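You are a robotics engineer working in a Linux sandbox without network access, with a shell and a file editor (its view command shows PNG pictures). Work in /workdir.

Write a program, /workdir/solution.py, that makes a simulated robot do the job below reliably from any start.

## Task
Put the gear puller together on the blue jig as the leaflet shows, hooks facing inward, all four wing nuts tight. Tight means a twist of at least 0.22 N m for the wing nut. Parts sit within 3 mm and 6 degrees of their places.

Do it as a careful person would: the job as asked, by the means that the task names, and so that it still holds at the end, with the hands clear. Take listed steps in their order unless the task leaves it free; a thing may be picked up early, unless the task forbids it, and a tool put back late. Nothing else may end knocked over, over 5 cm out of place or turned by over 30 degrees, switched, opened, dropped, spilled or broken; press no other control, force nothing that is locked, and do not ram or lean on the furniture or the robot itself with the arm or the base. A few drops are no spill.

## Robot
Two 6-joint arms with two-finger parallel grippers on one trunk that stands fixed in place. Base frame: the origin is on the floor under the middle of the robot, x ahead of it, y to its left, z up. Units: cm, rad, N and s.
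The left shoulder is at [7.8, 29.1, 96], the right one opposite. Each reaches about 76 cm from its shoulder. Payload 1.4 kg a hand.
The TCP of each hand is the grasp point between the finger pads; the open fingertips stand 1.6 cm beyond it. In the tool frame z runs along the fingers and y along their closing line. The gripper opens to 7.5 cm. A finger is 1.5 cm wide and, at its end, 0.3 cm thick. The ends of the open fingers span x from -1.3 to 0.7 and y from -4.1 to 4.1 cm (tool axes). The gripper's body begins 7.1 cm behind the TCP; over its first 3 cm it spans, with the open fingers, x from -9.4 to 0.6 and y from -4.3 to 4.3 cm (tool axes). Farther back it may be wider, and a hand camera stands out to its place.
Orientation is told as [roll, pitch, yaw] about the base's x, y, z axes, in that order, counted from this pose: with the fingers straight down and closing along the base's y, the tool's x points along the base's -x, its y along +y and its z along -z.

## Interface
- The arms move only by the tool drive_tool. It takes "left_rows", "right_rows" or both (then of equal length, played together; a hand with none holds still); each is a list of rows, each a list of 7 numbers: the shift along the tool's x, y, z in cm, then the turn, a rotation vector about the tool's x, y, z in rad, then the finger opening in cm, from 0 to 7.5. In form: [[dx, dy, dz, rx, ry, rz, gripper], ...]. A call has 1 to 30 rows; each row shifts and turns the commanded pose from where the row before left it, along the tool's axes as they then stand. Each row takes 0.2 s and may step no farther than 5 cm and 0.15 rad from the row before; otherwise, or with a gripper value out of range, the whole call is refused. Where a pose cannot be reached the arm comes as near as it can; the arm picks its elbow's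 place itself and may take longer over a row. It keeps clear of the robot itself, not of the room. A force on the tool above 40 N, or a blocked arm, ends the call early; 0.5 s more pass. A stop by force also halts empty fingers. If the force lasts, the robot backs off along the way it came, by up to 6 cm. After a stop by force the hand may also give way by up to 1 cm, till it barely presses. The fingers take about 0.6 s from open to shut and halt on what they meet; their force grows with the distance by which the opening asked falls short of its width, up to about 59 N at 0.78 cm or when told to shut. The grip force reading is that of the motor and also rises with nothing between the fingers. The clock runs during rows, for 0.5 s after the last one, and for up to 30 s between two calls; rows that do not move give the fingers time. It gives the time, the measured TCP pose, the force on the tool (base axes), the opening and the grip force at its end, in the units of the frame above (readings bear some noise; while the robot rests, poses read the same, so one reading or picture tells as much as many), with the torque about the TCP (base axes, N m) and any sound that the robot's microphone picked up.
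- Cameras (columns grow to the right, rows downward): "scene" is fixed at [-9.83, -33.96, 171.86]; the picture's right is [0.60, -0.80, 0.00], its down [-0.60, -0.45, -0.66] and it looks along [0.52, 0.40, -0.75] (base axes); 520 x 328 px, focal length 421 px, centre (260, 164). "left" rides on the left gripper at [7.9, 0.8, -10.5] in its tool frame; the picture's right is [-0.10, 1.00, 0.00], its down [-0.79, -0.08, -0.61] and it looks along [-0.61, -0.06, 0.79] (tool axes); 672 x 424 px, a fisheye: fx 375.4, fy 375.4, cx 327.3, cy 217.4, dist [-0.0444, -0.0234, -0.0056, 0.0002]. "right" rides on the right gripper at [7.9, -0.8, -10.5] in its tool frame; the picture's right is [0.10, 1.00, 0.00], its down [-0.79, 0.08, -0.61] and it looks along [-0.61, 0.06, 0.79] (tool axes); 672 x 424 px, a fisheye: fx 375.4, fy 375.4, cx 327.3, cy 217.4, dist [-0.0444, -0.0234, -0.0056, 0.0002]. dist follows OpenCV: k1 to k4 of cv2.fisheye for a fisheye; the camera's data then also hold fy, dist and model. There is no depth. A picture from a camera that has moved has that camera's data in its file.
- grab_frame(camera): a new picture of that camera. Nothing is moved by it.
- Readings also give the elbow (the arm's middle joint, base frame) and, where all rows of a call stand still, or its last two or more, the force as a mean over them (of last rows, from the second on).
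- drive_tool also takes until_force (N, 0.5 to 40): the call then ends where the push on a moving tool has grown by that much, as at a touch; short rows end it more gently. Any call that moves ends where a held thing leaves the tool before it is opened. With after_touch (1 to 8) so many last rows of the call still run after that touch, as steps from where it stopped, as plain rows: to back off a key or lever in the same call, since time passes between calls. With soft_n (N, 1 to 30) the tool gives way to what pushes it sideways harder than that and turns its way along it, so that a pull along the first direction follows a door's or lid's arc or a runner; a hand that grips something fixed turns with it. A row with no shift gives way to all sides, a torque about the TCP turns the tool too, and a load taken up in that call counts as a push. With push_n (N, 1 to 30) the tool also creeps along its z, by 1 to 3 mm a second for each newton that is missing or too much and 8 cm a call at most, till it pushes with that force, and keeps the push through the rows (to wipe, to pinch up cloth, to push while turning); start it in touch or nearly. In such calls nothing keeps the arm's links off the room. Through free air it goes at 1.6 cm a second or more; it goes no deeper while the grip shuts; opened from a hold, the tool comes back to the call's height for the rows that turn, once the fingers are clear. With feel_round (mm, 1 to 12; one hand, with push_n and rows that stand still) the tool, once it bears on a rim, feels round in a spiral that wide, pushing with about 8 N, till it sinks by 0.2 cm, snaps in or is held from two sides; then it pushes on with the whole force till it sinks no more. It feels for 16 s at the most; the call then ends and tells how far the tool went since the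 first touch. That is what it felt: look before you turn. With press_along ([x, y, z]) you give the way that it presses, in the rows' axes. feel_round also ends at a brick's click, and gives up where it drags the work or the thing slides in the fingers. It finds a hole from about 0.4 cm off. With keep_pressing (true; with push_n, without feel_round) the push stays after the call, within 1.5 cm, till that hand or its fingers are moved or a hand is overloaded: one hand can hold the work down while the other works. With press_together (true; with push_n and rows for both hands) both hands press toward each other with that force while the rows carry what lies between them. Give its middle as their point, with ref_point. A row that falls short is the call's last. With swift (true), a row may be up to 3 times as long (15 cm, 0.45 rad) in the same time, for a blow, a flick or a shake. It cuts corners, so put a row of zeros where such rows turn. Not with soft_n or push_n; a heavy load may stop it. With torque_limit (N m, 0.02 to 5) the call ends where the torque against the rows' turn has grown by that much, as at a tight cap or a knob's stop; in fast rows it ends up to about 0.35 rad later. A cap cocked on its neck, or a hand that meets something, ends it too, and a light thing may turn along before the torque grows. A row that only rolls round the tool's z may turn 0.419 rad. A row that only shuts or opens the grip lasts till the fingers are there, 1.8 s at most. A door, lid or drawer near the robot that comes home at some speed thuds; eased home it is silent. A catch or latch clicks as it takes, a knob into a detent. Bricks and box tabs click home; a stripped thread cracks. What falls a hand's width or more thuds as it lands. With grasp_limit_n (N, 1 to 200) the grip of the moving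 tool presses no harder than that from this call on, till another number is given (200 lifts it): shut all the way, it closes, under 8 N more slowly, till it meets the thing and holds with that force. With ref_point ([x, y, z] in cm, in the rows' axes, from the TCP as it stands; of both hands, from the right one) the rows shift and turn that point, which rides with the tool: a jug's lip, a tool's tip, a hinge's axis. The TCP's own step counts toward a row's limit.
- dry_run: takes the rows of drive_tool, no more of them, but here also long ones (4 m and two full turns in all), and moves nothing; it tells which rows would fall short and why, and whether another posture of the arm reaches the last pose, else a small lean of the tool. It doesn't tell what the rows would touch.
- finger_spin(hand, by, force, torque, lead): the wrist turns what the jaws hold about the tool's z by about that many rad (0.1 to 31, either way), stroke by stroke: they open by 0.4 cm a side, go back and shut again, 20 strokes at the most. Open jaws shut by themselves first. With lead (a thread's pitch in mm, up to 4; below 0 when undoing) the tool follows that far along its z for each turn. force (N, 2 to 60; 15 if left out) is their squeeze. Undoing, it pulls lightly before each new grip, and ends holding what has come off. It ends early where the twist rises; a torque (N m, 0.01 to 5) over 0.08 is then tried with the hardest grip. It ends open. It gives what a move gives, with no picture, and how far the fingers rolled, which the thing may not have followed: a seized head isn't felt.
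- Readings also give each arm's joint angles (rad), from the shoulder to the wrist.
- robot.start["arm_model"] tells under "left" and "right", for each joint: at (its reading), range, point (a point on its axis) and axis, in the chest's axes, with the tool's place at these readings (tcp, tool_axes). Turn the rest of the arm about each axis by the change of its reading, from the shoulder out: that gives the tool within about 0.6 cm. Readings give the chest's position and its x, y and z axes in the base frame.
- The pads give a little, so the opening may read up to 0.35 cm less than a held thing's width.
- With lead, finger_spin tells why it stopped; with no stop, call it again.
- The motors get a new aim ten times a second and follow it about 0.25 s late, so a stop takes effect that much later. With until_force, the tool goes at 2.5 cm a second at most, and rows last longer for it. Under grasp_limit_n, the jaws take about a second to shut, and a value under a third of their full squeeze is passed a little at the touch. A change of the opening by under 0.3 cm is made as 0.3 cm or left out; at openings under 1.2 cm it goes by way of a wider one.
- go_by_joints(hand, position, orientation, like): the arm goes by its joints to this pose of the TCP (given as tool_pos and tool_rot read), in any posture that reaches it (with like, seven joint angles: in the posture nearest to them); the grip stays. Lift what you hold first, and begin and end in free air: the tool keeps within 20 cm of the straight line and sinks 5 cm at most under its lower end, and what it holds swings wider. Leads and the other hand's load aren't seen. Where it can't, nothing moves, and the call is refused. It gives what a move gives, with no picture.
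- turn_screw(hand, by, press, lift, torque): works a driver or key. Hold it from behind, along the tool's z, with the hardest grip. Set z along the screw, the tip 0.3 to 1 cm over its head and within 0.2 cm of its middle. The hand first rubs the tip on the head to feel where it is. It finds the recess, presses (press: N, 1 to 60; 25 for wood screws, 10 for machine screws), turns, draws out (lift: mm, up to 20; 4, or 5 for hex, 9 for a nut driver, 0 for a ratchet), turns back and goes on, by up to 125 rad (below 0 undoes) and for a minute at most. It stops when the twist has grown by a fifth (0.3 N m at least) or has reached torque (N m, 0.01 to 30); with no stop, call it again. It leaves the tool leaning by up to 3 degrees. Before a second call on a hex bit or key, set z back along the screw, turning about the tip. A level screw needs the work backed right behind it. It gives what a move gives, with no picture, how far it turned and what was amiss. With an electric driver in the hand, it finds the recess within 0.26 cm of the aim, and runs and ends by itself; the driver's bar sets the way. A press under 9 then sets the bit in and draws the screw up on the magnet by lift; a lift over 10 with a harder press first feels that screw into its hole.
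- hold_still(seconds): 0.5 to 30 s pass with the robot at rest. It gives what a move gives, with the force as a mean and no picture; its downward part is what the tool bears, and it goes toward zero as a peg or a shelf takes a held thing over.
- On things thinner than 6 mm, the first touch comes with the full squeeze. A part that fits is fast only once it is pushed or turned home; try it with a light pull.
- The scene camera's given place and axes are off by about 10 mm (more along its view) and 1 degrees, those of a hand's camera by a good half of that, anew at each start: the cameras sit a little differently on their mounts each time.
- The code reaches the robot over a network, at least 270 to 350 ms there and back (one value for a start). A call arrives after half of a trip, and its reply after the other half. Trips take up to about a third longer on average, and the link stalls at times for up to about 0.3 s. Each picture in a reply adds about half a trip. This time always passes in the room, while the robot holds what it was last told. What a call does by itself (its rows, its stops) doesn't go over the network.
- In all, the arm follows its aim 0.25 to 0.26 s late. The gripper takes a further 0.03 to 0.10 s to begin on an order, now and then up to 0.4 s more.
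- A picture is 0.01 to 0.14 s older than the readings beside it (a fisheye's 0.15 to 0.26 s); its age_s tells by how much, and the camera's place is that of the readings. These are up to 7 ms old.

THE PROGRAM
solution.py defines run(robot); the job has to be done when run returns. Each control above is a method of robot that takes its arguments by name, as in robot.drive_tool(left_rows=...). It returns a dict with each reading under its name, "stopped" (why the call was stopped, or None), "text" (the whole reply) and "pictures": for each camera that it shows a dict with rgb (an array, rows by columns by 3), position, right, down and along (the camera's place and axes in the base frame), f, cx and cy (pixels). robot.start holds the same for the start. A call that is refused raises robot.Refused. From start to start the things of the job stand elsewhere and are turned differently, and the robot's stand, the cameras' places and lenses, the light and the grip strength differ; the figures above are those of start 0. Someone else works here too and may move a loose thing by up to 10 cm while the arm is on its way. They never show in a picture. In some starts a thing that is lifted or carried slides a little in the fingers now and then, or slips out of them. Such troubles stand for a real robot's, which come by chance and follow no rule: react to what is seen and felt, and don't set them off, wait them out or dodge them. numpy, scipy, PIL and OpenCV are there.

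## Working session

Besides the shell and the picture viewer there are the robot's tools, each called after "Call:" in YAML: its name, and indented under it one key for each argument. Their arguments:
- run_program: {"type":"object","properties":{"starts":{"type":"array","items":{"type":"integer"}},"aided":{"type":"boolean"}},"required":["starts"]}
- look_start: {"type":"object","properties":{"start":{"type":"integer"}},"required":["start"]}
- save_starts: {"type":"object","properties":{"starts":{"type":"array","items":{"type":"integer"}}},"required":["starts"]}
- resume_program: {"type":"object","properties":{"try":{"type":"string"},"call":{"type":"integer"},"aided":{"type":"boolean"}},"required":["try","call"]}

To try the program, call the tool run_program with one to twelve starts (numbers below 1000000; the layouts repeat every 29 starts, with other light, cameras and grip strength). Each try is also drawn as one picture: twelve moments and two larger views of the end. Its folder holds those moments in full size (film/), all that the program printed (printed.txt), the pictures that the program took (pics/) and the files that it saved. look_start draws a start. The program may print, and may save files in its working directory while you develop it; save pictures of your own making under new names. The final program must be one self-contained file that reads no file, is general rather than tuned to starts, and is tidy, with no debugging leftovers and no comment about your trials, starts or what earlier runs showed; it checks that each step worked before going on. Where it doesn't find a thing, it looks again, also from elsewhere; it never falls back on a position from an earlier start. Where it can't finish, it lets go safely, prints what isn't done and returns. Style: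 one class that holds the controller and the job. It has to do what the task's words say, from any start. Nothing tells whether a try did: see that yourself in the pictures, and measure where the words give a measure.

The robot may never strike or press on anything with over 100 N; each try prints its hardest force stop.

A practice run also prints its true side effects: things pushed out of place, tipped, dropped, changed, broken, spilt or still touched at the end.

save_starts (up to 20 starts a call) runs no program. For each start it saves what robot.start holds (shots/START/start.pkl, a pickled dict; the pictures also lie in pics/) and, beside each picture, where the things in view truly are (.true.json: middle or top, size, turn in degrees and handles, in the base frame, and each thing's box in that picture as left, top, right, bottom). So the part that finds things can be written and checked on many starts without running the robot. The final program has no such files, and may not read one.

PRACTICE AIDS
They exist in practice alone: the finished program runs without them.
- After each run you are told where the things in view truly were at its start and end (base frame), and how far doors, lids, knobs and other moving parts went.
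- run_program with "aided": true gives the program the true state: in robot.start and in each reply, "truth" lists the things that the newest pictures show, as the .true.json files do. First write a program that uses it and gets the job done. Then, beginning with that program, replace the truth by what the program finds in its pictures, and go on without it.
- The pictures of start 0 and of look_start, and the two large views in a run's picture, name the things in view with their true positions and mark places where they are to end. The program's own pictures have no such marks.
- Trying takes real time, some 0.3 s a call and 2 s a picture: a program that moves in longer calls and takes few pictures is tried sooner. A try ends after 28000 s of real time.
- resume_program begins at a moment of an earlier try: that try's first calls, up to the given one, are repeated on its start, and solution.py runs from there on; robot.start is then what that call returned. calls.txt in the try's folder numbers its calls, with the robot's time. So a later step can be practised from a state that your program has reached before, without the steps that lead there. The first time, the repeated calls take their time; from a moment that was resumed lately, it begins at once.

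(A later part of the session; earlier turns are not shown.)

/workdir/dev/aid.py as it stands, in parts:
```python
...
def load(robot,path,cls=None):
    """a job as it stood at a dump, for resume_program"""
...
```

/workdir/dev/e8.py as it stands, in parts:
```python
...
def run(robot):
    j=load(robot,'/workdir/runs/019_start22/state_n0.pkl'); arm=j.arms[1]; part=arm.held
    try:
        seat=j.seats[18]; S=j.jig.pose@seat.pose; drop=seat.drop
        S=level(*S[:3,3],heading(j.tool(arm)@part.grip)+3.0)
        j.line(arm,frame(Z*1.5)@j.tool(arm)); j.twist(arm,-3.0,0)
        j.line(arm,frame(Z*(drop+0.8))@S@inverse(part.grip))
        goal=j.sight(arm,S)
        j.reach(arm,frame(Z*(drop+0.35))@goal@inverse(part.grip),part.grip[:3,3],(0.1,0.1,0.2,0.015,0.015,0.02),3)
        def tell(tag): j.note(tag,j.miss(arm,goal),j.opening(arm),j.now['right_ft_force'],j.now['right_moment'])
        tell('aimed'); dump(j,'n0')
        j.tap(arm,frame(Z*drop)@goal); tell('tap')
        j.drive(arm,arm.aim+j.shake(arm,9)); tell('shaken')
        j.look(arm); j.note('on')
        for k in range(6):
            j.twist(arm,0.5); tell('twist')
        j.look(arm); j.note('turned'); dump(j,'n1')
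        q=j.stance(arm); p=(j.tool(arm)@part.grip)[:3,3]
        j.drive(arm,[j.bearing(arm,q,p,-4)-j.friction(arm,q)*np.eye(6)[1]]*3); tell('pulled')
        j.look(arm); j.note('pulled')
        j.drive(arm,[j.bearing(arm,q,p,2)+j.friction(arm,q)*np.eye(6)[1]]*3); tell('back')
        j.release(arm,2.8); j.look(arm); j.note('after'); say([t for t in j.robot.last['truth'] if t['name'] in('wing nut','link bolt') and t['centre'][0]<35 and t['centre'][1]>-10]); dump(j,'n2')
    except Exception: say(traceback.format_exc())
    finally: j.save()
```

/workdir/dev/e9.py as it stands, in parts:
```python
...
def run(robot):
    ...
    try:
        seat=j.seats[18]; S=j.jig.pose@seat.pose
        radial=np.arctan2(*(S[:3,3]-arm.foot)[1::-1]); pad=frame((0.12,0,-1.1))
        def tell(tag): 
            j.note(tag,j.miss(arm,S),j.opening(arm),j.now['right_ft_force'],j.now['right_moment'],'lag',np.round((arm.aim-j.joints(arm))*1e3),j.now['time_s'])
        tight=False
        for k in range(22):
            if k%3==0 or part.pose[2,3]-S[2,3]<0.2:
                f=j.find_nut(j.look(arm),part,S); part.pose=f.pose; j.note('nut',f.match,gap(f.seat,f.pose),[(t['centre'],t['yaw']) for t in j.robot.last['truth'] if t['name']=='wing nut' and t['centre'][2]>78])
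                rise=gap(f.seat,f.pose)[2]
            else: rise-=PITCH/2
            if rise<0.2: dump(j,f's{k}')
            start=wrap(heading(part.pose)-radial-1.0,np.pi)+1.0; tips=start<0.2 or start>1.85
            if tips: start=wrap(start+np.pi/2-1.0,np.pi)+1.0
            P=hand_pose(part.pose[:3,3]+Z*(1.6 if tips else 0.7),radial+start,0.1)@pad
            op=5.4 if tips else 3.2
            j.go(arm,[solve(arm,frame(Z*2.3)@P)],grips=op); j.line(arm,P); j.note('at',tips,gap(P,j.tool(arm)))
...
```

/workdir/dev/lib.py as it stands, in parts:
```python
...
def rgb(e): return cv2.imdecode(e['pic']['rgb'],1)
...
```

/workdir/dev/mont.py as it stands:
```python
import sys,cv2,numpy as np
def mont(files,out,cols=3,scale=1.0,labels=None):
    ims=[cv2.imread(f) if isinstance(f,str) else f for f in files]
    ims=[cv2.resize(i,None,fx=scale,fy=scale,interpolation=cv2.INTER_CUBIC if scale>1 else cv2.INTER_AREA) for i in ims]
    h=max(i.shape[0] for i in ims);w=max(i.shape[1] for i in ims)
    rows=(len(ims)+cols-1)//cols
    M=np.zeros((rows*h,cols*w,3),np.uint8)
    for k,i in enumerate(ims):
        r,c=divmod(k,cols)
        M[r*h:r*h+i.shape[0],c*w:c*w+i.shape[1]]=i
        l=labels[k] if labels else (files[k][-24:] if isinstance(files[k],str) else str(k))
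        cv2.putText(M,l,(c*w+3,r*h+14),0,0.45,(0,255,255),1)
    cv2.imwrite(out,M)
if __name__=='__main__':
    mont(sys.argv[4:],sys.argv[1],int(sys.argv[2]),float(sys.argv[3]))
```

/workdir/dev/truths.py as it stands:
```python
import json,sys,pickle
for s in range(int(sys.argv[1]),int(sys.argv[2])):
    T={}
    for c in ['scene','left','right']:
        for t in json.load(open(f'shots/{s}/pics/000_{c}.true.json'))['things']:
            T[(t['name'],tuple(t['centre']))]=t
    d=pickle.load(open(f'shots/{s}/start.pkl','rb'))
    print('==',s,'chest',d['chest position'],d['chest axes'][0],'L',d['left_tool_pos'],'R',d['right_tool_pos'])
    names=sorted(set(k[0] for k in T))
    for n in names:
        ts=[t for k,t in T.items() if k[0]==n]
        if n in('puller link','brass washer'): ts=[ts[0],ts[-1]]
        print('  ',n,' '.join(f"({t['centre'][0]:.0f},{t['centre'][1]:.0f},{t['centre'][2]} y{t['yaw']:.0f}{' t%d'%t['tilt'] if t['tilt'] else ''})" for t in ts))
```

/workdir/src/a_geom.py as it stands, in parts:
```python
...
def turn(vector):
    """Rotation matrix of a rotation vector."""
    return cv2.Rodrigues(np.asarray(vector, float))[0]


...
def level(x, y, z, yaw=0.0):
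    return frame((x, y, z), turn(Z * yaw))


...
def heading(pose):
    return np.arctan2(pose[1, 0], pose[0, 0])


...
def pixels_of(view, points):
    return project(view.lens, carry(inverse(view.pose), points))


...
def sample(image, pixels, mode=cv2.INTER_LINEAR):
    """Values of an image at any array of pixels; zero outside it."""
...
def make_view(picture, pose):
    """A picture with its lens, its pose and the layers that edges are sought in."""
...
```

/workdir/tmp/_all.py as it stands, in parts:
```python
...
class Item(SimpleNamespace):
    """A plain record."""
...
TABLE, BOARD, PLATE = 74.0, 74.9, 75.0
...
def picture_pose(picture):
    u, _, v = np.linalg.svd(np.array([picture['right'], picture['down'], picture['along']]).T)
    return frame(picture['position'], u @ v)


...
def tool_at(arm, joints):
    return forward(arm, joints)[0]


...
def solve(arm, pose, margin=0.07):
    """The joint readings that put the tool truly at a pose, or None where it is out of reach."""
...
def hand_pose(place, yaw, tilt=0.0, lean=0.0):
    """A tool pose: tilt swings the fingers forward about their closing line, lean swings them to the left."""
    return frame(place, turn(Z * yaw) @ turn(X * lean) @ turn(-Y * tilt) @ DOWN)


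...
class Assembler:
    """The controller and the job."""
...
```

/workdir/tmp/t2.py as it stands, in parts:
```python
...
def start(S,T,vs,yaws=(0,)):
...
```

```bash
cd /workdir; python3 dev/truths.py 0 29 | sed 's/chest.*//' | tr -s ' ' | tr -d '\n' | sed 's/==/\n==/g; s/puller //g; s/brass //g; s/link bolt/bolt/g; s/wing nut/nut/g' | sed -E 's/,7[0-9]\.[0-9]//g' | cut -c1-420
```

```text
== 0  washer (38,-8 y-90) (38,-26 y-90) bolt (32,11 y89) (46,-2 y155) (66,-23 y145) (63,-3 y-11) jaw (37,50 y175 t180) (25,32 y3) link (53,-8 y0) (53,-26 y0) yoke (57,56 y-27) nut (34,27 y146)
== 1  washer (38,-18 y-90) (38,-36 y-90) bolt (46,-7 y171) (52,-46 y-8) (37,13 y129) (26,-23 y65) jaw (33,37 y180 t180) (49,37 y-116) link (53,-18 y0) (53,-36 y0) yoke (53,20 y3 t1) nut (24,-37 y7)
== 2  washer (38,-28 y-90) (38,-46 y-90) bolt (54,-53 y-16) (42,-23 y-111) (28,-18 y179) (62,-11 y-20) jaw (34,29 y-179 t180) (43,-3 y59) link (53,-28 y0) (53,-46 y0) yoke (58,44 y153 t11) nut (28,-12 y124)
== 3  washer (42,-19 y-93) (41,-36 y-93) bolt (25,-34 y16) (62,-11 y-57) (49,7 y98) (68,-34 y150) jaw (30,35 y178 t180) (37,34 y-2) link (57,-20 y-3) (56,-37 y-3) yoke (56,48 y96 t12) nut (28,-28 y111)
== 4  washer (38,2 y-90) (38,-16 y-90) bolt (33,12 y95 t97) (67,-4 y-93) (27,16 y-36) (65,-23 y-176) jaw (36,60 y-172 t180) (47,33 y-48) link (53,2 y0) (53,-16 y0) yoke (59,61 y-161 t15) nut (56,-28 y-74)
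== 5  washer (38,-28 y-90) (38,-46 y-90) bolt (26,-28 y17) (37,-54 y-154) (26,-48 y-40) (51,-22 y14) jaw (33,28 y-177 t180) (32,3 y-11) link (53,-28 y0) (53,-46 y0) yoke (48,24 y147) nut (59,-21 y-35 t2)
== 6  washer (34,-28 y-89) (35,-45 y-89) bolt (70,-38 y85) (54,-10 y-139) (46,-54 y-69) jaw (33,28 y-171 t180) (44,15 y159) link (50,-27 y1) (50,-45 y1) yoke (62,37 y26 t13) nut (40,-54 y-166) (30,2 y156)
== 7  washer (38,-8 y-90) (38,-26 y-90) bolt (44,13 y-167) (39,-35 y-40) (53,10 y-102) (67,-31 y16) jaw (37,50 y176 t180) (44,50 y-4) link (53,-8 y0) (53,-26 y0) yoke (36,27 y85) nut (62,10 y-175)
== 8  washer (50,-7 y-90) (50,-24 y-90) bolt (55,15 y-121) (39,12 y-177) (63,-35 y89) (44,-1 y114 t97) jaw (46,48 y-179 t180) (75,44 y98 t5) link (65,-7 y0) (65,-24 y0) yoke (55,30 y95) nut (40,7 y-176)
== 9  washer (43,-28 y-90) (43,-46 y-90) bolt (47,-5 y-95) (45,-57 y108) (66,-24 y176) (55,-19 y-98) jaw (42,25 y179 t180) (49,25 y-1) link (58,-28 y0) (58,-46 y0) yoke (63,5 y-22 t19) nut (34,-8 y-74)
== 10  washer (40,-35 y-93) (40,-53 y-93) bolt (69,-9 y112) (34,-21 y-8) (43,-28 y50) (50,-15 y-67) jaw (38,24 y-175 t180) (49,8 y88) link (56,-36 y-3) (55,-54 y-3) yoke (55,27 y-102 t6) nut (66,-24 y-74)
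== 11  washer (33,-3 y-90) (33,-21 y-90) bolt (23,24 y15) (38,10 y6) (33,-25 y108) (60,-13 y-88) jaw (29,48 y-166 t180) (37,55 y9) link (48,-3 y0) (48,-21 y0) yoke (50,32 y158) nut (26,-15 y1)
== 12  washer (33,7 y-90) (33,-11 y-90) bolt (25,10 y78) (28,20 y57) (23,33 y76) (57,-16 y109) jaw (28,61 y-179 t180) (42,71 y111) link (48,7 y0) (48,-11 y0) yoke (50,49 y156 t5) nut (26,28 y-142)
== 13  washer (33,-23 y-90) (33,-41 y-90) bolt (39,-48 y4 t97) (32,-50 y177) (41,-50 y-165) (36,-55 y-6) jaw (31,36 y177 t180) (39,35 y-3) link (48,-23 y0) (48,-41 y0) yoke (40,12 y-54) nut (23,-10 y39)
== 14  washer (38,-18 y-90) (38,-36 y-90) bolt (34,-28 y-109) (66,-25 y-103) (34,-20 y-51) (24,-21 y-8) jaw (35,37 y176 t180) (54,42 y-170) link (53,-18 y0) (53,-36 y0) yoke (56,20 y164 t1) nut (42,-2 y-99)
== 15  washer (33,-43 y-90) (33,-61 y-90) bolt (20,-51 y-3) (25,-30 y140) (26,-20 y99) (64,-50 y-93) jaw (29,15 y179 t180) (31,-7 y-92 t6) link (48,-43 y0) (48,-61 y0) yoke (61,17 y121 t2) nut (29,-16 y163)
== 16  washer (38,-4 y-100) (36,-22 y-100) bolt (38,17 y-120) (58,13 y-143) (27,11 y-71) (42,-18 y-126) jaw (28,55 y174 t180) (36,54 y-6) link (54,-7 y-10) (51,-24 y-10) yoke (53,43 y-17) nut (37,23 y178)
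== 17  washer (33,-28 y-90) (33,-46 y-90) bolt (21,-36 y-86) (47,-6 y88) (40,-34 y160) (37,-23 y34) jaw (27,27 y-174 t180) (34,28 y6) link (48,-28 y0) (48,-46 y0) yoke (50,21 y-40) nut (24,4 y76)
== 18  washer (41,3 y-93) (40,-14 y-93) bolt (28,24 y-92) (32,11 y-98) (28,-20 y-31) (66,-19 y164) jaw (33,57 y180 t180) (56,66 y-70) link (56,2 y-3) (56,-15 y-3) yoke (55,42 y6 t4) nut (33,-7 y-22)
== 19  washer (33,7 y-90) (33,-11 y-90) bolt (24,18 y-20) (59,38 y108) (29,-20 y79) (60,-8 y56) jaw (30,66 y173 t180) (54,53 y176) link (48,7 y0) (48,-11 y0) yoke (28,41 y-59 t25) nut (27,-17 y-172 t122)
== 20  washer (28,2 y-90) (28,-16 y-90) bolt (51,-6 y-169) (45,17 y3) (22,10 y-163) (40,-25 y-113) jaw (28,62 y173 t180) (36,47 y-7) link (43,2 y0) (43,-16 y0) yoke (58,61 y14 t14) nut (32,17 y-92)
== 21  washer (33,7 y-90) (33,-11 y-90) bolt (56,35 y170) (42,-24 y129) (27,17 y-80) (60,-13 y126) jaw (32,66 y166 t180) (39,65 y-14) link (48,7 y0) (48,-11 y0) yoke (55,69 y153 t12) nut (20,-12 y-118)
== 22  washer (33,-28 y-90) (33,-46 y-90) bolt (54,-2 y137) (45,-23 y-176) (25,-22 y66) (29,-52 y13) jaw (28,31 y177 t180) (51,6 y75) link (48,-28 y0) (48,-46 y0) yoke (54,40 y84) nut (22,-45 y51)
== 23  washer (33,-3 y-90) (33,-21 y-90) bolt (38,18 y-143) (24,18 y-6) (27,9 y134) (24,-30 y-113) jaw (28,52 y-179 t180) (26,33 y23 t3) link (48,-3 y0) (48,-21 y0) yoke (54,63 y139) nut (20,-21 y-115)
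== 24  washer (38,-18 y-90) (38,-36 y-90) bolt (47,-3 y96) (25,-41 y19) (30,-20 y-149) (31,-27 y151) jaw (33,40 y-176 t180) (42,14 y-47) link (53,-18 y0) (53,-36 y0) yoke (55,38 y-32 t2) nut (28,7 y168)
== 25  washer (43,-33 y-90) (43,-51 y-90) bolt (60,-57 y-93 t97) (33,-22 y-98) (34,-59 y-148) (50,-14 y-88) jaw (44,24 y-180 t180) (60,1 y4) link (58,-33 y0) (58,-51 y0) yoke (66,35 y170) nut (37,-8 y0)
== 26  washer (38,-18 y-90) (38,-36 y-90) bolt (61,-11 y136) (57,2 y174) (26,-24 y-97) (26,-45 y-178) jaw (34,38 y-165 t180) (41,40 y15) link (53,-18 y0) (53,-36 y0) yoke (57,41 y-144 t2) nut (39,-49 y-10)
== 27  washer (43,-9 y-89) (43,-26 y-89) bolt (30,18 y-170) (53,14 y114) (49,-2 y-28) (64,16 y96) jaw (38,46 y-174 t180) (28,34 y-3) link (58,-8 y1) (58,-26 y1) yoke (64,47 y85 t3) nut (32,4 y-5)
== 28  washer (38,-18 y-90) (38,-36 y-90) bolt (63,-4 y72) (63,1 y62) (32,-31 y-47) (68,-40 y148) jaw (30,38 y176 t180) (37,37 y-4) link (53,-18 y0) (53,-36 y0) yoke (56,17 y-87 t12) nut (28,-0 y125)
```

View /workdir/runs/022_start22/film.png

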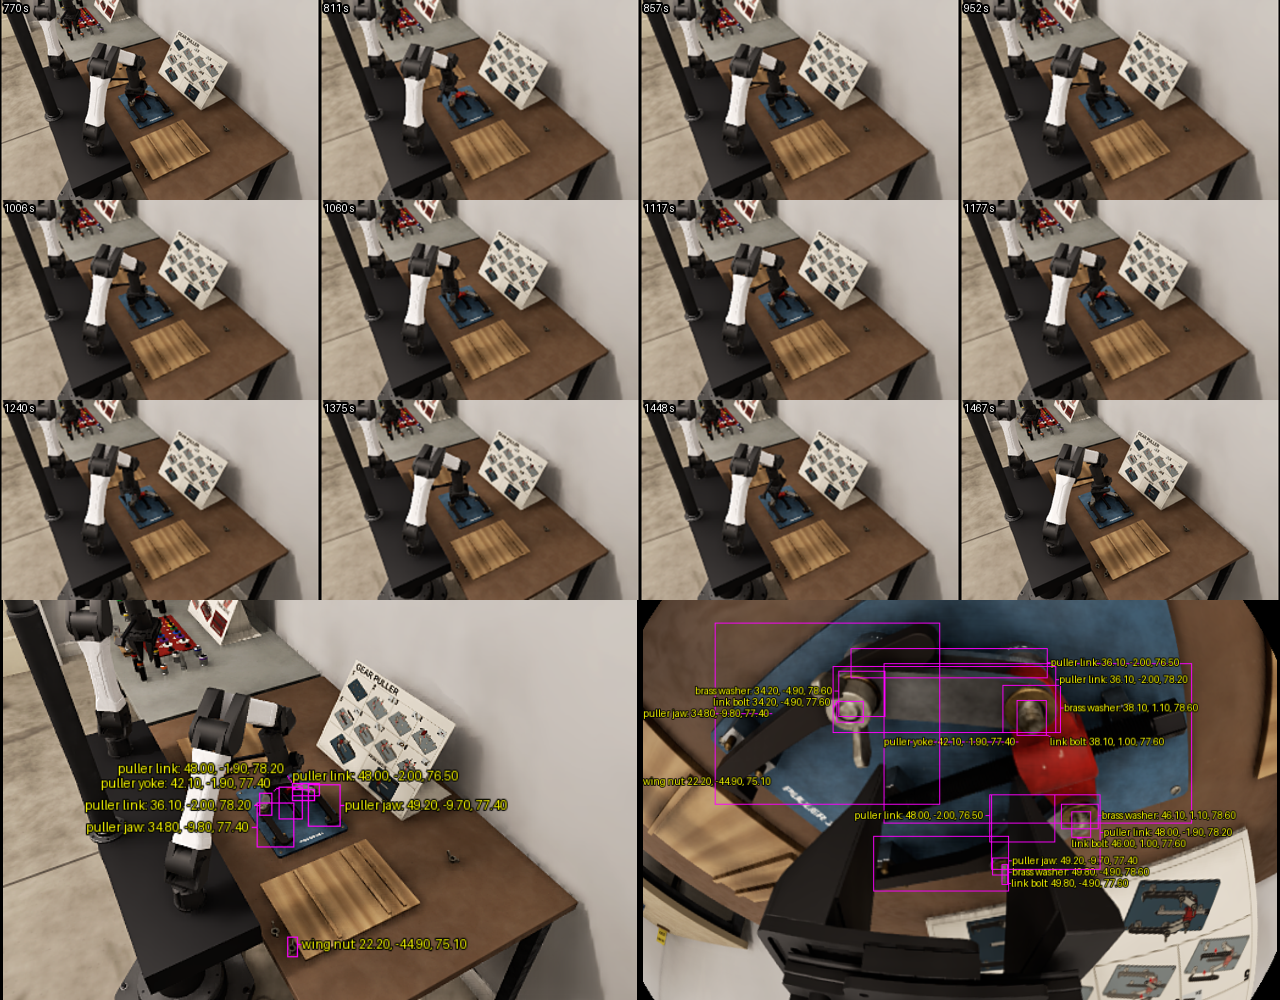

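```bash
cd /workdir; python3 dev/mont.py tmp/a.png 6 0.5 $(for s in $(seq 0 35); do echo shots/$s/pics/000_scene.png; done)
```

```text
(no output)
```

View /workdir/tmp/a.png

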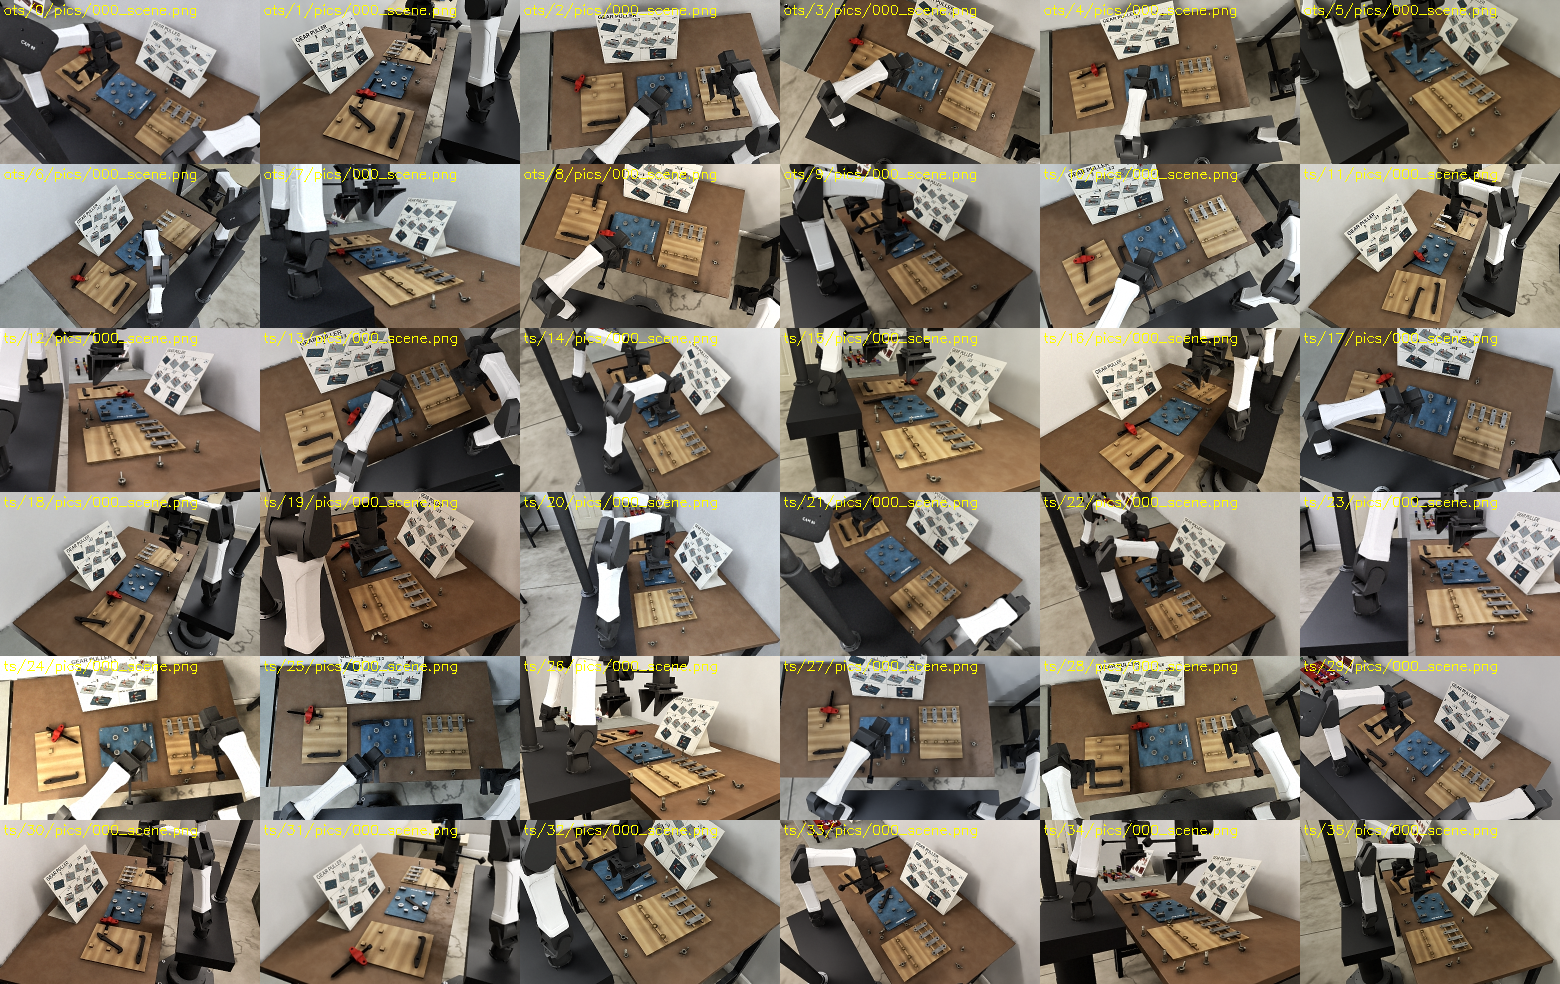

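```bash
cd /workdir; cat > /tmp/t1.py <<'EOF'
exec(open('/workdir/dev/lib.py').read())
st=pickle.load(open('/workdir/shots/0/start.pkl','rb')); j=Assembler(Item(start=st)); a=j.arms[0]
print(a.steps,a.limits,a.signs,a.foot, j.arms[1].signs)
for z in (100,104,108,112):
  for r in (20,26,32):
    print(z,r,[None if (q:=solve(a,hand_pose(a.foot*(1,1,0)+(r,0,z),0,t),0.1)) is None else q[1:4].round(2).tolist() for t in (-0.3,0,0.3)])
print(tool_at(a,np.array([-0.9, 0.15, 1.6, 1.25, 1.57, 0])))
for s in range(40):
    st=pickle.load(open(f'/workdir/shots/{s}/start.pkl','rb')); print(s,np.round(st['left_tool_pos']),np.round(st['right_tool_pos']),st['chest position'],end=' | ' if s%2==0 else '\n')
EOF
python3 /tmp/t1.py
```

```text
[[  1.999  -0.      4.09 ]
 [ -0.      0.     26.401]
 [ 24.499   0.      6.   ]
 [  0.     -0.     -7.405]
 [ -4.398   0.    -16.627]] [[-2.583  3.019]
 [-1.536  2.059]
 [ 0.035  3.054]
 [-1.536  1.536]
 [ 0.035  3.107]
 [-2.059  2.059]] [-1.  1.  1.  1.  1.  1.] [ 6.   30.   91.91] [ 1.  1.  1.  1. -1. -1.]
100 20 [None, [-0.1, 1.85, 1.4], [-0.38, 2.04, 1.18]]
100 26 [None, [0.12, 1.62, 1.4], [-0.15, 1.88, 1.12]]
100 32 [None, None, [0.07, 1.66, 1.11]]
104 20 [None, None, [-0.35, 1.86, 1.33]]
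104 26 [None, None, [-0.13, 1.7, 1.27]]
104 32 [None, None, [0.1, 1.47, 1.27]]
108 20 [None, None, None]
108 26 [None, None, [-0.08, 1.48, 1.44]]
108 32 [None, None, None]
112 20 [None, None, None]
112 26 [None, None, None]
112 32 [None, None, None]
[[-0.615 -0.783  0.088 24.756]
 [-0.775  0.622  0.11  53.615]
 [-0.141 -0.001 -0.99  99.23 ]
 [ 0.     0.     0.     1.   ]]
0 [ 29.  16. 101.] [ 28. -42.  96.] [0.01, 0.0, 96.0] | 1 [26.  6. 97.] [ 34. -30.  97.] [-0.01, -0.0, 96.0]
2 [27.  6. 99.] [ 35. -27.  99.] [0.0, -0.0, 96.0] | 3 [31. 12. 97.] [ 24. -48. 102.] [0.01, 0.02, 96.01]
4 [33. 23. 97.] [ 28. -43.  99.] [0.0, -0.0, 96.01] | 5 [28.  1. 97.] [ 31. -25.  97.] [0.01, -0.01, 96.0]
6 [27.  6. 97.] [ 23. -50.  99.] [0.0, 0.0, 96.0] | 7 [30. 14. 97.] [ 28. -17. 101.] [-0.01, 0.01, 95.98]
8 [30. 14. 97.] [ 27. -45.  96.] [-0.02, 0.01, 95.99] | 9 [28.  0. 97.] [ 31. -31.  97.] [0.0, 0.01, 96.01]
10 [27.  3. 97.] [ 20. -52.  96.] [-0.0, 0.02, 95.99] | 11 [31. 12. 97.] [ 32. -11.  97.] [0.01, -0.02, 96.0]
12 [31. 25. 97.] [27. -3. 97.] [-0.01, 0.01, 95.99] | 13 [27. -1. 97.] [ 28. -37.  97.] [0.01, -0.0, 95.99]
14 [32. 10. 97.] [ 34. -20.  97.] [0.0, -0.0, 96.01] | 15 [26. -5. 97.] [ 32. -45.  99.] [-0.0, -0.0, 95.99]
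16 [30. 15. 97.] [ 31. -12. 100.] [-0.0, 0.01, 96.0] | 17 [28.  1. 97.] [ 20. -52.  96.] [0.0, 0.02, 96.0]
18 [ 30.  15. 101.] [ 31. -12.  97.] [-0.0, 0.0, 95.99] | 19 [35. 19. 97.] [27. -3. 97.] [0.01, 0.0, 95.99]
20 [30. 26. 97.] [27. -6. 99.] [-0.01, 0.0, 96.0] | 21 [ 30.  37. 101.] [ 31. -36.  96.] [-0.01, -0.0, 96.0]
22 [27. -2. 97.] [ 27. -34.  97.] [0.0, -0.02, 96.0] | 23 [30. 15. 97.] [ 32. -10.  97.] [-0.01, -0.01, 96.01]
24 [26.  7. 97.] [ 31. -24. 100.] [0.02, -0.0, 95.99] | 25 [28.  1. 97.] [ 21. -52.  99.] [-0.01, 0.0, 96.0]
26 [27.  3. 97.] [ 31. -28. 102.] [-0.01, 0.02, 96.02] | 27 [ 30.  15. 101.] [ 27. -45.  96.] [0.0, 0.01, 96.01]
28 [29. 41. 96.] [ 32. -24. 103.] [-0.0, -0.01, 96.01] | 29 [33. 22. 97.] [ 28. -42.  96.] [-0.01, 0.0, 95.98]
30 [ 26.   6. 100.] [ 34. -21.  97.] [-0.0, 0.0, 95.98] | 31 [27.  3. 97.] [ 29. -17. 102.] [-0.01, -0.01, 96.0]
32 [32. 10. 97.] [ 32. -21.  97.] [0.0, 0.01, 96.0] | 33 [32. 24. 97.] [ 28. -43.  96.] [0.01, 0.01, 96.0]
34 [28.  0. 97.] [ 35. -36.  97.] [0.0, 0.0, 96.01] | 35 [27.  3. 97.] [ 31. -24.  99.] [0.01, 0.02, 95.99]
36 [ 26.  10. 102.] [ 31. -13.  97.] [0.01, 0.02, 95.99] | 37 [31. 13. 97.] [ 27. -45.  96.] [0.01, 0.0, 95.99]
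38 [27.  1. 97.] [ 25. -30.  97.] [0.0, -0.01, 96.01] | 39 [27. -1. 97.] [ 20. -52. 100.] [-0.01, -0.0, 95.99]
```

```bash
cd /workdir; cp -r src src_ctx3; cat >> src/a_geom.py <<'EOF'


def floor_plan(views, height, test):
    """Cells of a level plane, half a cm wide, with the mean verdict of a colour test on each."""
    cells = np.stack(np.meshgrid(np.arange(10, 95, 0.5), np.arange(-95, 105, 0.5), [height], indexing='ij'), -1)[:, :, 0]
    total, count = 0, 0
    for view in views:
        at = pixels_of(view, cells)
        seen = sample(view.usable, at, cv2.INTER_NEAREST).astype(np.float32)
        total, count = total + seen * test(sample(view.rgb, at)), count + seen
    return cells, (total / np.maximum(count, 1)).astype(np.float32)


def best_patch(cells, verdict, length, width):
    """The pose of the rectangle that gathers the best verdict, and its mean verdict."""
    options = []
    for yaw in np.radians(range(-24, 25, 3)):
        local = (np.moveaxis(np.mgrid[-45:46, -45:46], 0, -1) * 0.5) @ turn(Z * yaw)[:2, :2]
        inside = np.all(np.abs(local) < (length / 2, width / 2), -1).astype(np.float32)
        score = cv2.filter2D(verdict, -1, inside / inside.sum(), borderType=cv2.BORDER_CONSTANT)
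        top = np.unravel_index(score.argmax(), score.shape)
        options.append((score[top] - 0.02 * abs(yaw), level(*cells[top], yaw)))
    return max(options, key=lambda option: option[0])[::-1]


def blueness(rgb):
    """1 for the jig's blue, below 0 for wood and paper, about 0 for what is dark and grey."""
    blue = (rgb[..., 2] - rgb[..., 0]) / (rgb.sum(-1) + 30)
    return np.clip(blue / 0.06 - np.sign(blue) * 0.5 * (np.abs(blue) > 0.03), -0.7, 1) * (np.abs(blue) > 0.03) - 0.5 * (rgb.min(-1) > 150)
EOF
cat > /tmp/t1.py <<'EOF'
exec(open('/workdir/dev/lib.py').read())
import json
for s in range(40):
    st=pickle.load(open(f'/workdir/shots/{s}/start.pkl','rb'))
    T=[t for c in ('scene','left','right') for t in json.load(open(f'/workdir/shots/{s}/pics/000_{c}.true.json'))['things']]
    link=max([t for t in T if t['name']=='puller link'],key=lambda t:t['centre'][1])['centre']
    t=time.time()
    v=make_view(st['pictures']['scene'],picture_pose(st['pictures']['scene']))
    P,sc=best_patch(*floor_plan([v],PLATE,blueness),21.2,29)
    print(s,P[:2,3],round(np.degrees(heading(P))),round(sc,2),(P[:2,3]-(link[0]-6.3,link[1]+23.3)).round(1),round(time.time()-t,2),end=' | ' if s%2==0 else '\n')
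EOF
python3 /tmp/t1.py
```

```text
0 [49. 13.] 0 0.9 [ 1.9 -2. ] 0.07 | 1 [49.5  1.5] 0 0.87 [ 2.4 -3.5] 0.06
2 [45.5 -3. ] 0 0.61 [-1.6  2. ] 0.06 | 3 [46.5  3.5] 0 0.55 [-4.3  0. ] 0.06
4 [48. 22.] 0 0.34 [ 0.9 -3. ] 0.06 | 5 [47.  -6.5] 0 0.59 [-0.1 -1.5] 0.06
6 [45. -6.] 0 0.46 [ 1.4 -1.9] 0.06 | 7 [44. 12.] 3 0.88 [-3.1 -3. ] 0.06
8 [57.5 15. ] 0 0.64 [-1.5 -1.4] 0.06 | 9 [52. -8.] 0 0.41 [-0.1 -3. ] 0.06
10 [54.  -8.5] 0 0.78 [4.4 4.3] 0.06 | 11 [42.  21.5] 0 0.7 [-0.1  1.5] 0.06
12 [42.  28.5] 0 0.86 [-0.1 -1.5] 0.06 | 13 [44.   0.5] 0 0.0 [1.9 0.5] 0.06
14 [44.  3.] 0 0.25 [-3.1 -2. ] 0.06 | 15 [ 41.5 -24. ] 0 0.78 [-0.6 -4. ] 0.06
16 [40.5 22.5] 0 0.68 [-7.1  6.2] 0.06 | 17 [41.5 -7. ] 0 0.61 [-0.6 -2. ] 0.06
18 [46.5 25. ] 0 0.84 [-3.6 -0.8] 0.06 | 19 [ 22. -49.] 0 0.0 [-20.1 -79. ] 0.06
20 [36.  21.5] 0 0.59 [-1.1 -3.5] 0.06 | 21 [43.5 32. ] 0 0.92 [1.4 2. ] 0.06
22 [41. -4.] 0 0.2 [-1.1  1. ] 0.06 | 23 [43. 23.] -3 0.89 [0.9 3. ] 0.06
24 [45.  4.] 0 0.4 [-2.1 -1. ] 0.06 | 25 [49.5 -7. ] 0 0.89 [-2.6  3. ] 0.06
26 [45. -1.] 0 0.66 [-2.1 -6. ] 0.06 | 27 [49.5 16. ] 0 0.6 [-2.4  1. ] 0.06
28 [48.  5.] 0 0.84 [0.9 0. ] 0.06 | 29 [46.5 14. ] 0 0.89 [-0.6 -1. ] 0.06
30 [49.  6.] 0 0.71 [1.9 1. ] 0.06 | 31 [48.5 -3. ] 0 0.67 [1.4 2. ] 0.06
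32 [47.  8.] 0 0.46 [-3.8  4.5] 0.06 | 33 [47.  24.5] 0 0.78 [-0.1 -0.5] 0.06
34 [47.5 -7. ] 0 0.74 [ 0.4 -2. ] 0.06 | 35 [47.5 -6.5] 0 0.79 [ 3.9 -2.4] 0.06
36 [48.5 16.5] 0 0.78 [1.4 1.5] 0.06 | 37 [58. 15.] 0 0.72 [-1.  -1.3] 0.06
38 [54.  2.] -3 0.74 [1.9 7. ] 0.06 | 39 [ 51.5 -11.5] -3 0.83 [1.9 1.3] 0.09
```

```bash
cd /workdir; cat > /tmp/t1.py <<'EOF'
exec(open('/workdir/dev/lib.py').read())
import json
for s in range(0,40):
    st=pickle.load(open(f'/workdir/shots/{s}/start.pkl','rb'))
    T=[t for c in ('scene','left','right') for t in json.load(open(f'/workdir/shots/{s}/pics/000_{c}.true.json'))['things']]
    link=max([t for t in T if t['name']=='puller link'],key=lambda t:t['centre'][1])['centre']
    v=make_view(st['pictures']['scene'],picture_pose(st['pictures']['scene']))
    u=lambda c:np.log((c[...,2]+5)/(c[...,0]+5))
    cells,U=floor_plan([v],PLATE,u); _,L=floor_plan([v],PLATE,lambda c:c.mean(-1))
    d=cells[...,:2]-(link[0]-6.3,link[1]+23.3)
    jig=(np.abs(d)<(8,11)).all(-1); board=(np.abs(d-(-3,-32))<(10,8)).all(-1); tab=(np.abs(d-(22,-38))<(4,10)).all(-1)&(L>0)
    w=v.rgb.min(-1)>np.percentile(v.rgb.min(-1),95)
    print(s,'jig %.2f board %.2f tab %.2f white %.2f L %d %d %d'%(np.percentile(U[jig],80),np.median(U[board]),np.median(U[tab]),np.median(u(v.rgb[w])),np.percentile(L[jig],70),np.median(L[board]),np.median(L[tab])),end=' | ' if s%2==0 else '\n')
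EOF
python3 /tmp/t1.py
```

```text
0 jig 0.62 board -0.53 tab -0.48 white 0.04 L 98 116 85 | 1 jig 0.55 board -0.35 tab -0.39 white -0.03 L 83 156 108
2 jig 0.54 board -0.04 tab -0.48 white -0.01 L 84 34 92 | 3 jig 0.47 board -0.58 tab -0.58 white -0.09 L 84 127 82
4 jig 0.35 board -0.60 tab -0.55 white -0.08 L 91 120 90 | 5 jig 0.47 board -0.67 tab -0.65 white -0.05 L 78 119 75
6 jig 0.61 board -0.38 tab -0.40 white 0.03 L 93 134 87 | 7 jig 0.61 board -0.44 tab -0.40 white 0.03 L 90 136 98
8 jig 0.46 board -0.60 tab -0.60 white -0.06 L 100 144 103 | 9 jig 0.51 board -0.62 tab -0.59 white -0.00 L 31 99 56
10 jig 0.60 board -0.37 tab -0.40 white 0.00 L 98 159 103 | 11 jig 0.47 board -0.25 tab -0.51 white -0.07 L 91 56 107
12 jig 0.51 board -0.51 tab -0.50 white -0.01 L 102 144 103 | 13 jig 0.01 board -0.62 tab -0.56 white -0.01 L 230 100 59
14 jig 0.22 board -0.52 tab -0.52 white -0.00 L 63 133 87 | 15 jig 0.45 board -0.58 tab -0.60 white -0.10 L 79 150 110
16 jig 0.40 board -0.63 tab -0.72 white -0.08 L 81 69 57 | 17 jig 0.64 board -0.46 tab -0.41 white 0.06 L 78 114 87
18 jig 0.54 board -0.38 tab -0.44 white -0.04 L 91 155 97 | 19 jig 0.04 board -0.78 tab -0.77 white -0.13 L 30 105 64
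20 jig 0.51 board -0.40 tab -0.41 white 0.02 L 65 153 111 | 21 jig 0.60 board -0.59 tab -0.52 white 0.00 L 95 109 90
22 jig 0.17 board -0.66 tab -0.65 white -0.06 L 30 114 71 | 23 jig 0.56 board -0.43 tab -0.47 white 0.00 L 99 163 111
24 jig 0.39 board -0.66 tab -0.70 white -0.00 L 111 123 85 | 25 jig 0.80 board -0.41 tab -0.35 white 0.03 L 76 100 69
26 jig 0.33 board -0.61 tab -0.64 white -0.02 L 109 152 111 | 27 jig 0.66 board -0.40 tab -0.34 white 0.01 L 91 128 91
28 jig 0.50 board -0.48 tab -0.55 white 0.00 L 92 126 96 | 29 jig 0.60 board -0.52 tab -0.48 white -0.03 L 93 115 90
30 jig 0.38 board -0.47 tab -0.55 white -0.07 L 87 143 99 | 31 jig 0.34 board -0.32 tab -0.42 white -0.06 L 133 181 134
32 jig 0.51 board -0.54 tab -0.53 white -0.00 L 70 136 85 | 33 jig 0.50 board -0.64 tab -0.60 white -0.06 L 91 116 83
34 jig 0.38 board -0.65 tab -0.63 white -0.05 L 81 131 88 | 35 jig 0.50 board -0.65 tab -0.62 white -0.06 L 72 110 72
36 jig 0.45 board -0.47 tab -0.51 white -0.06 L 98 144 90 | 37 jig 0.51 board -0.40 tab -0.44 white -0.01 L 104 151 98
38 jig 0.58 board -0.51 tab -0.51 white 0.00 L 93 142 98 | 39 jig 0.52 board -0.43 tab -0.49 white -0.06 L 105 162 104
```

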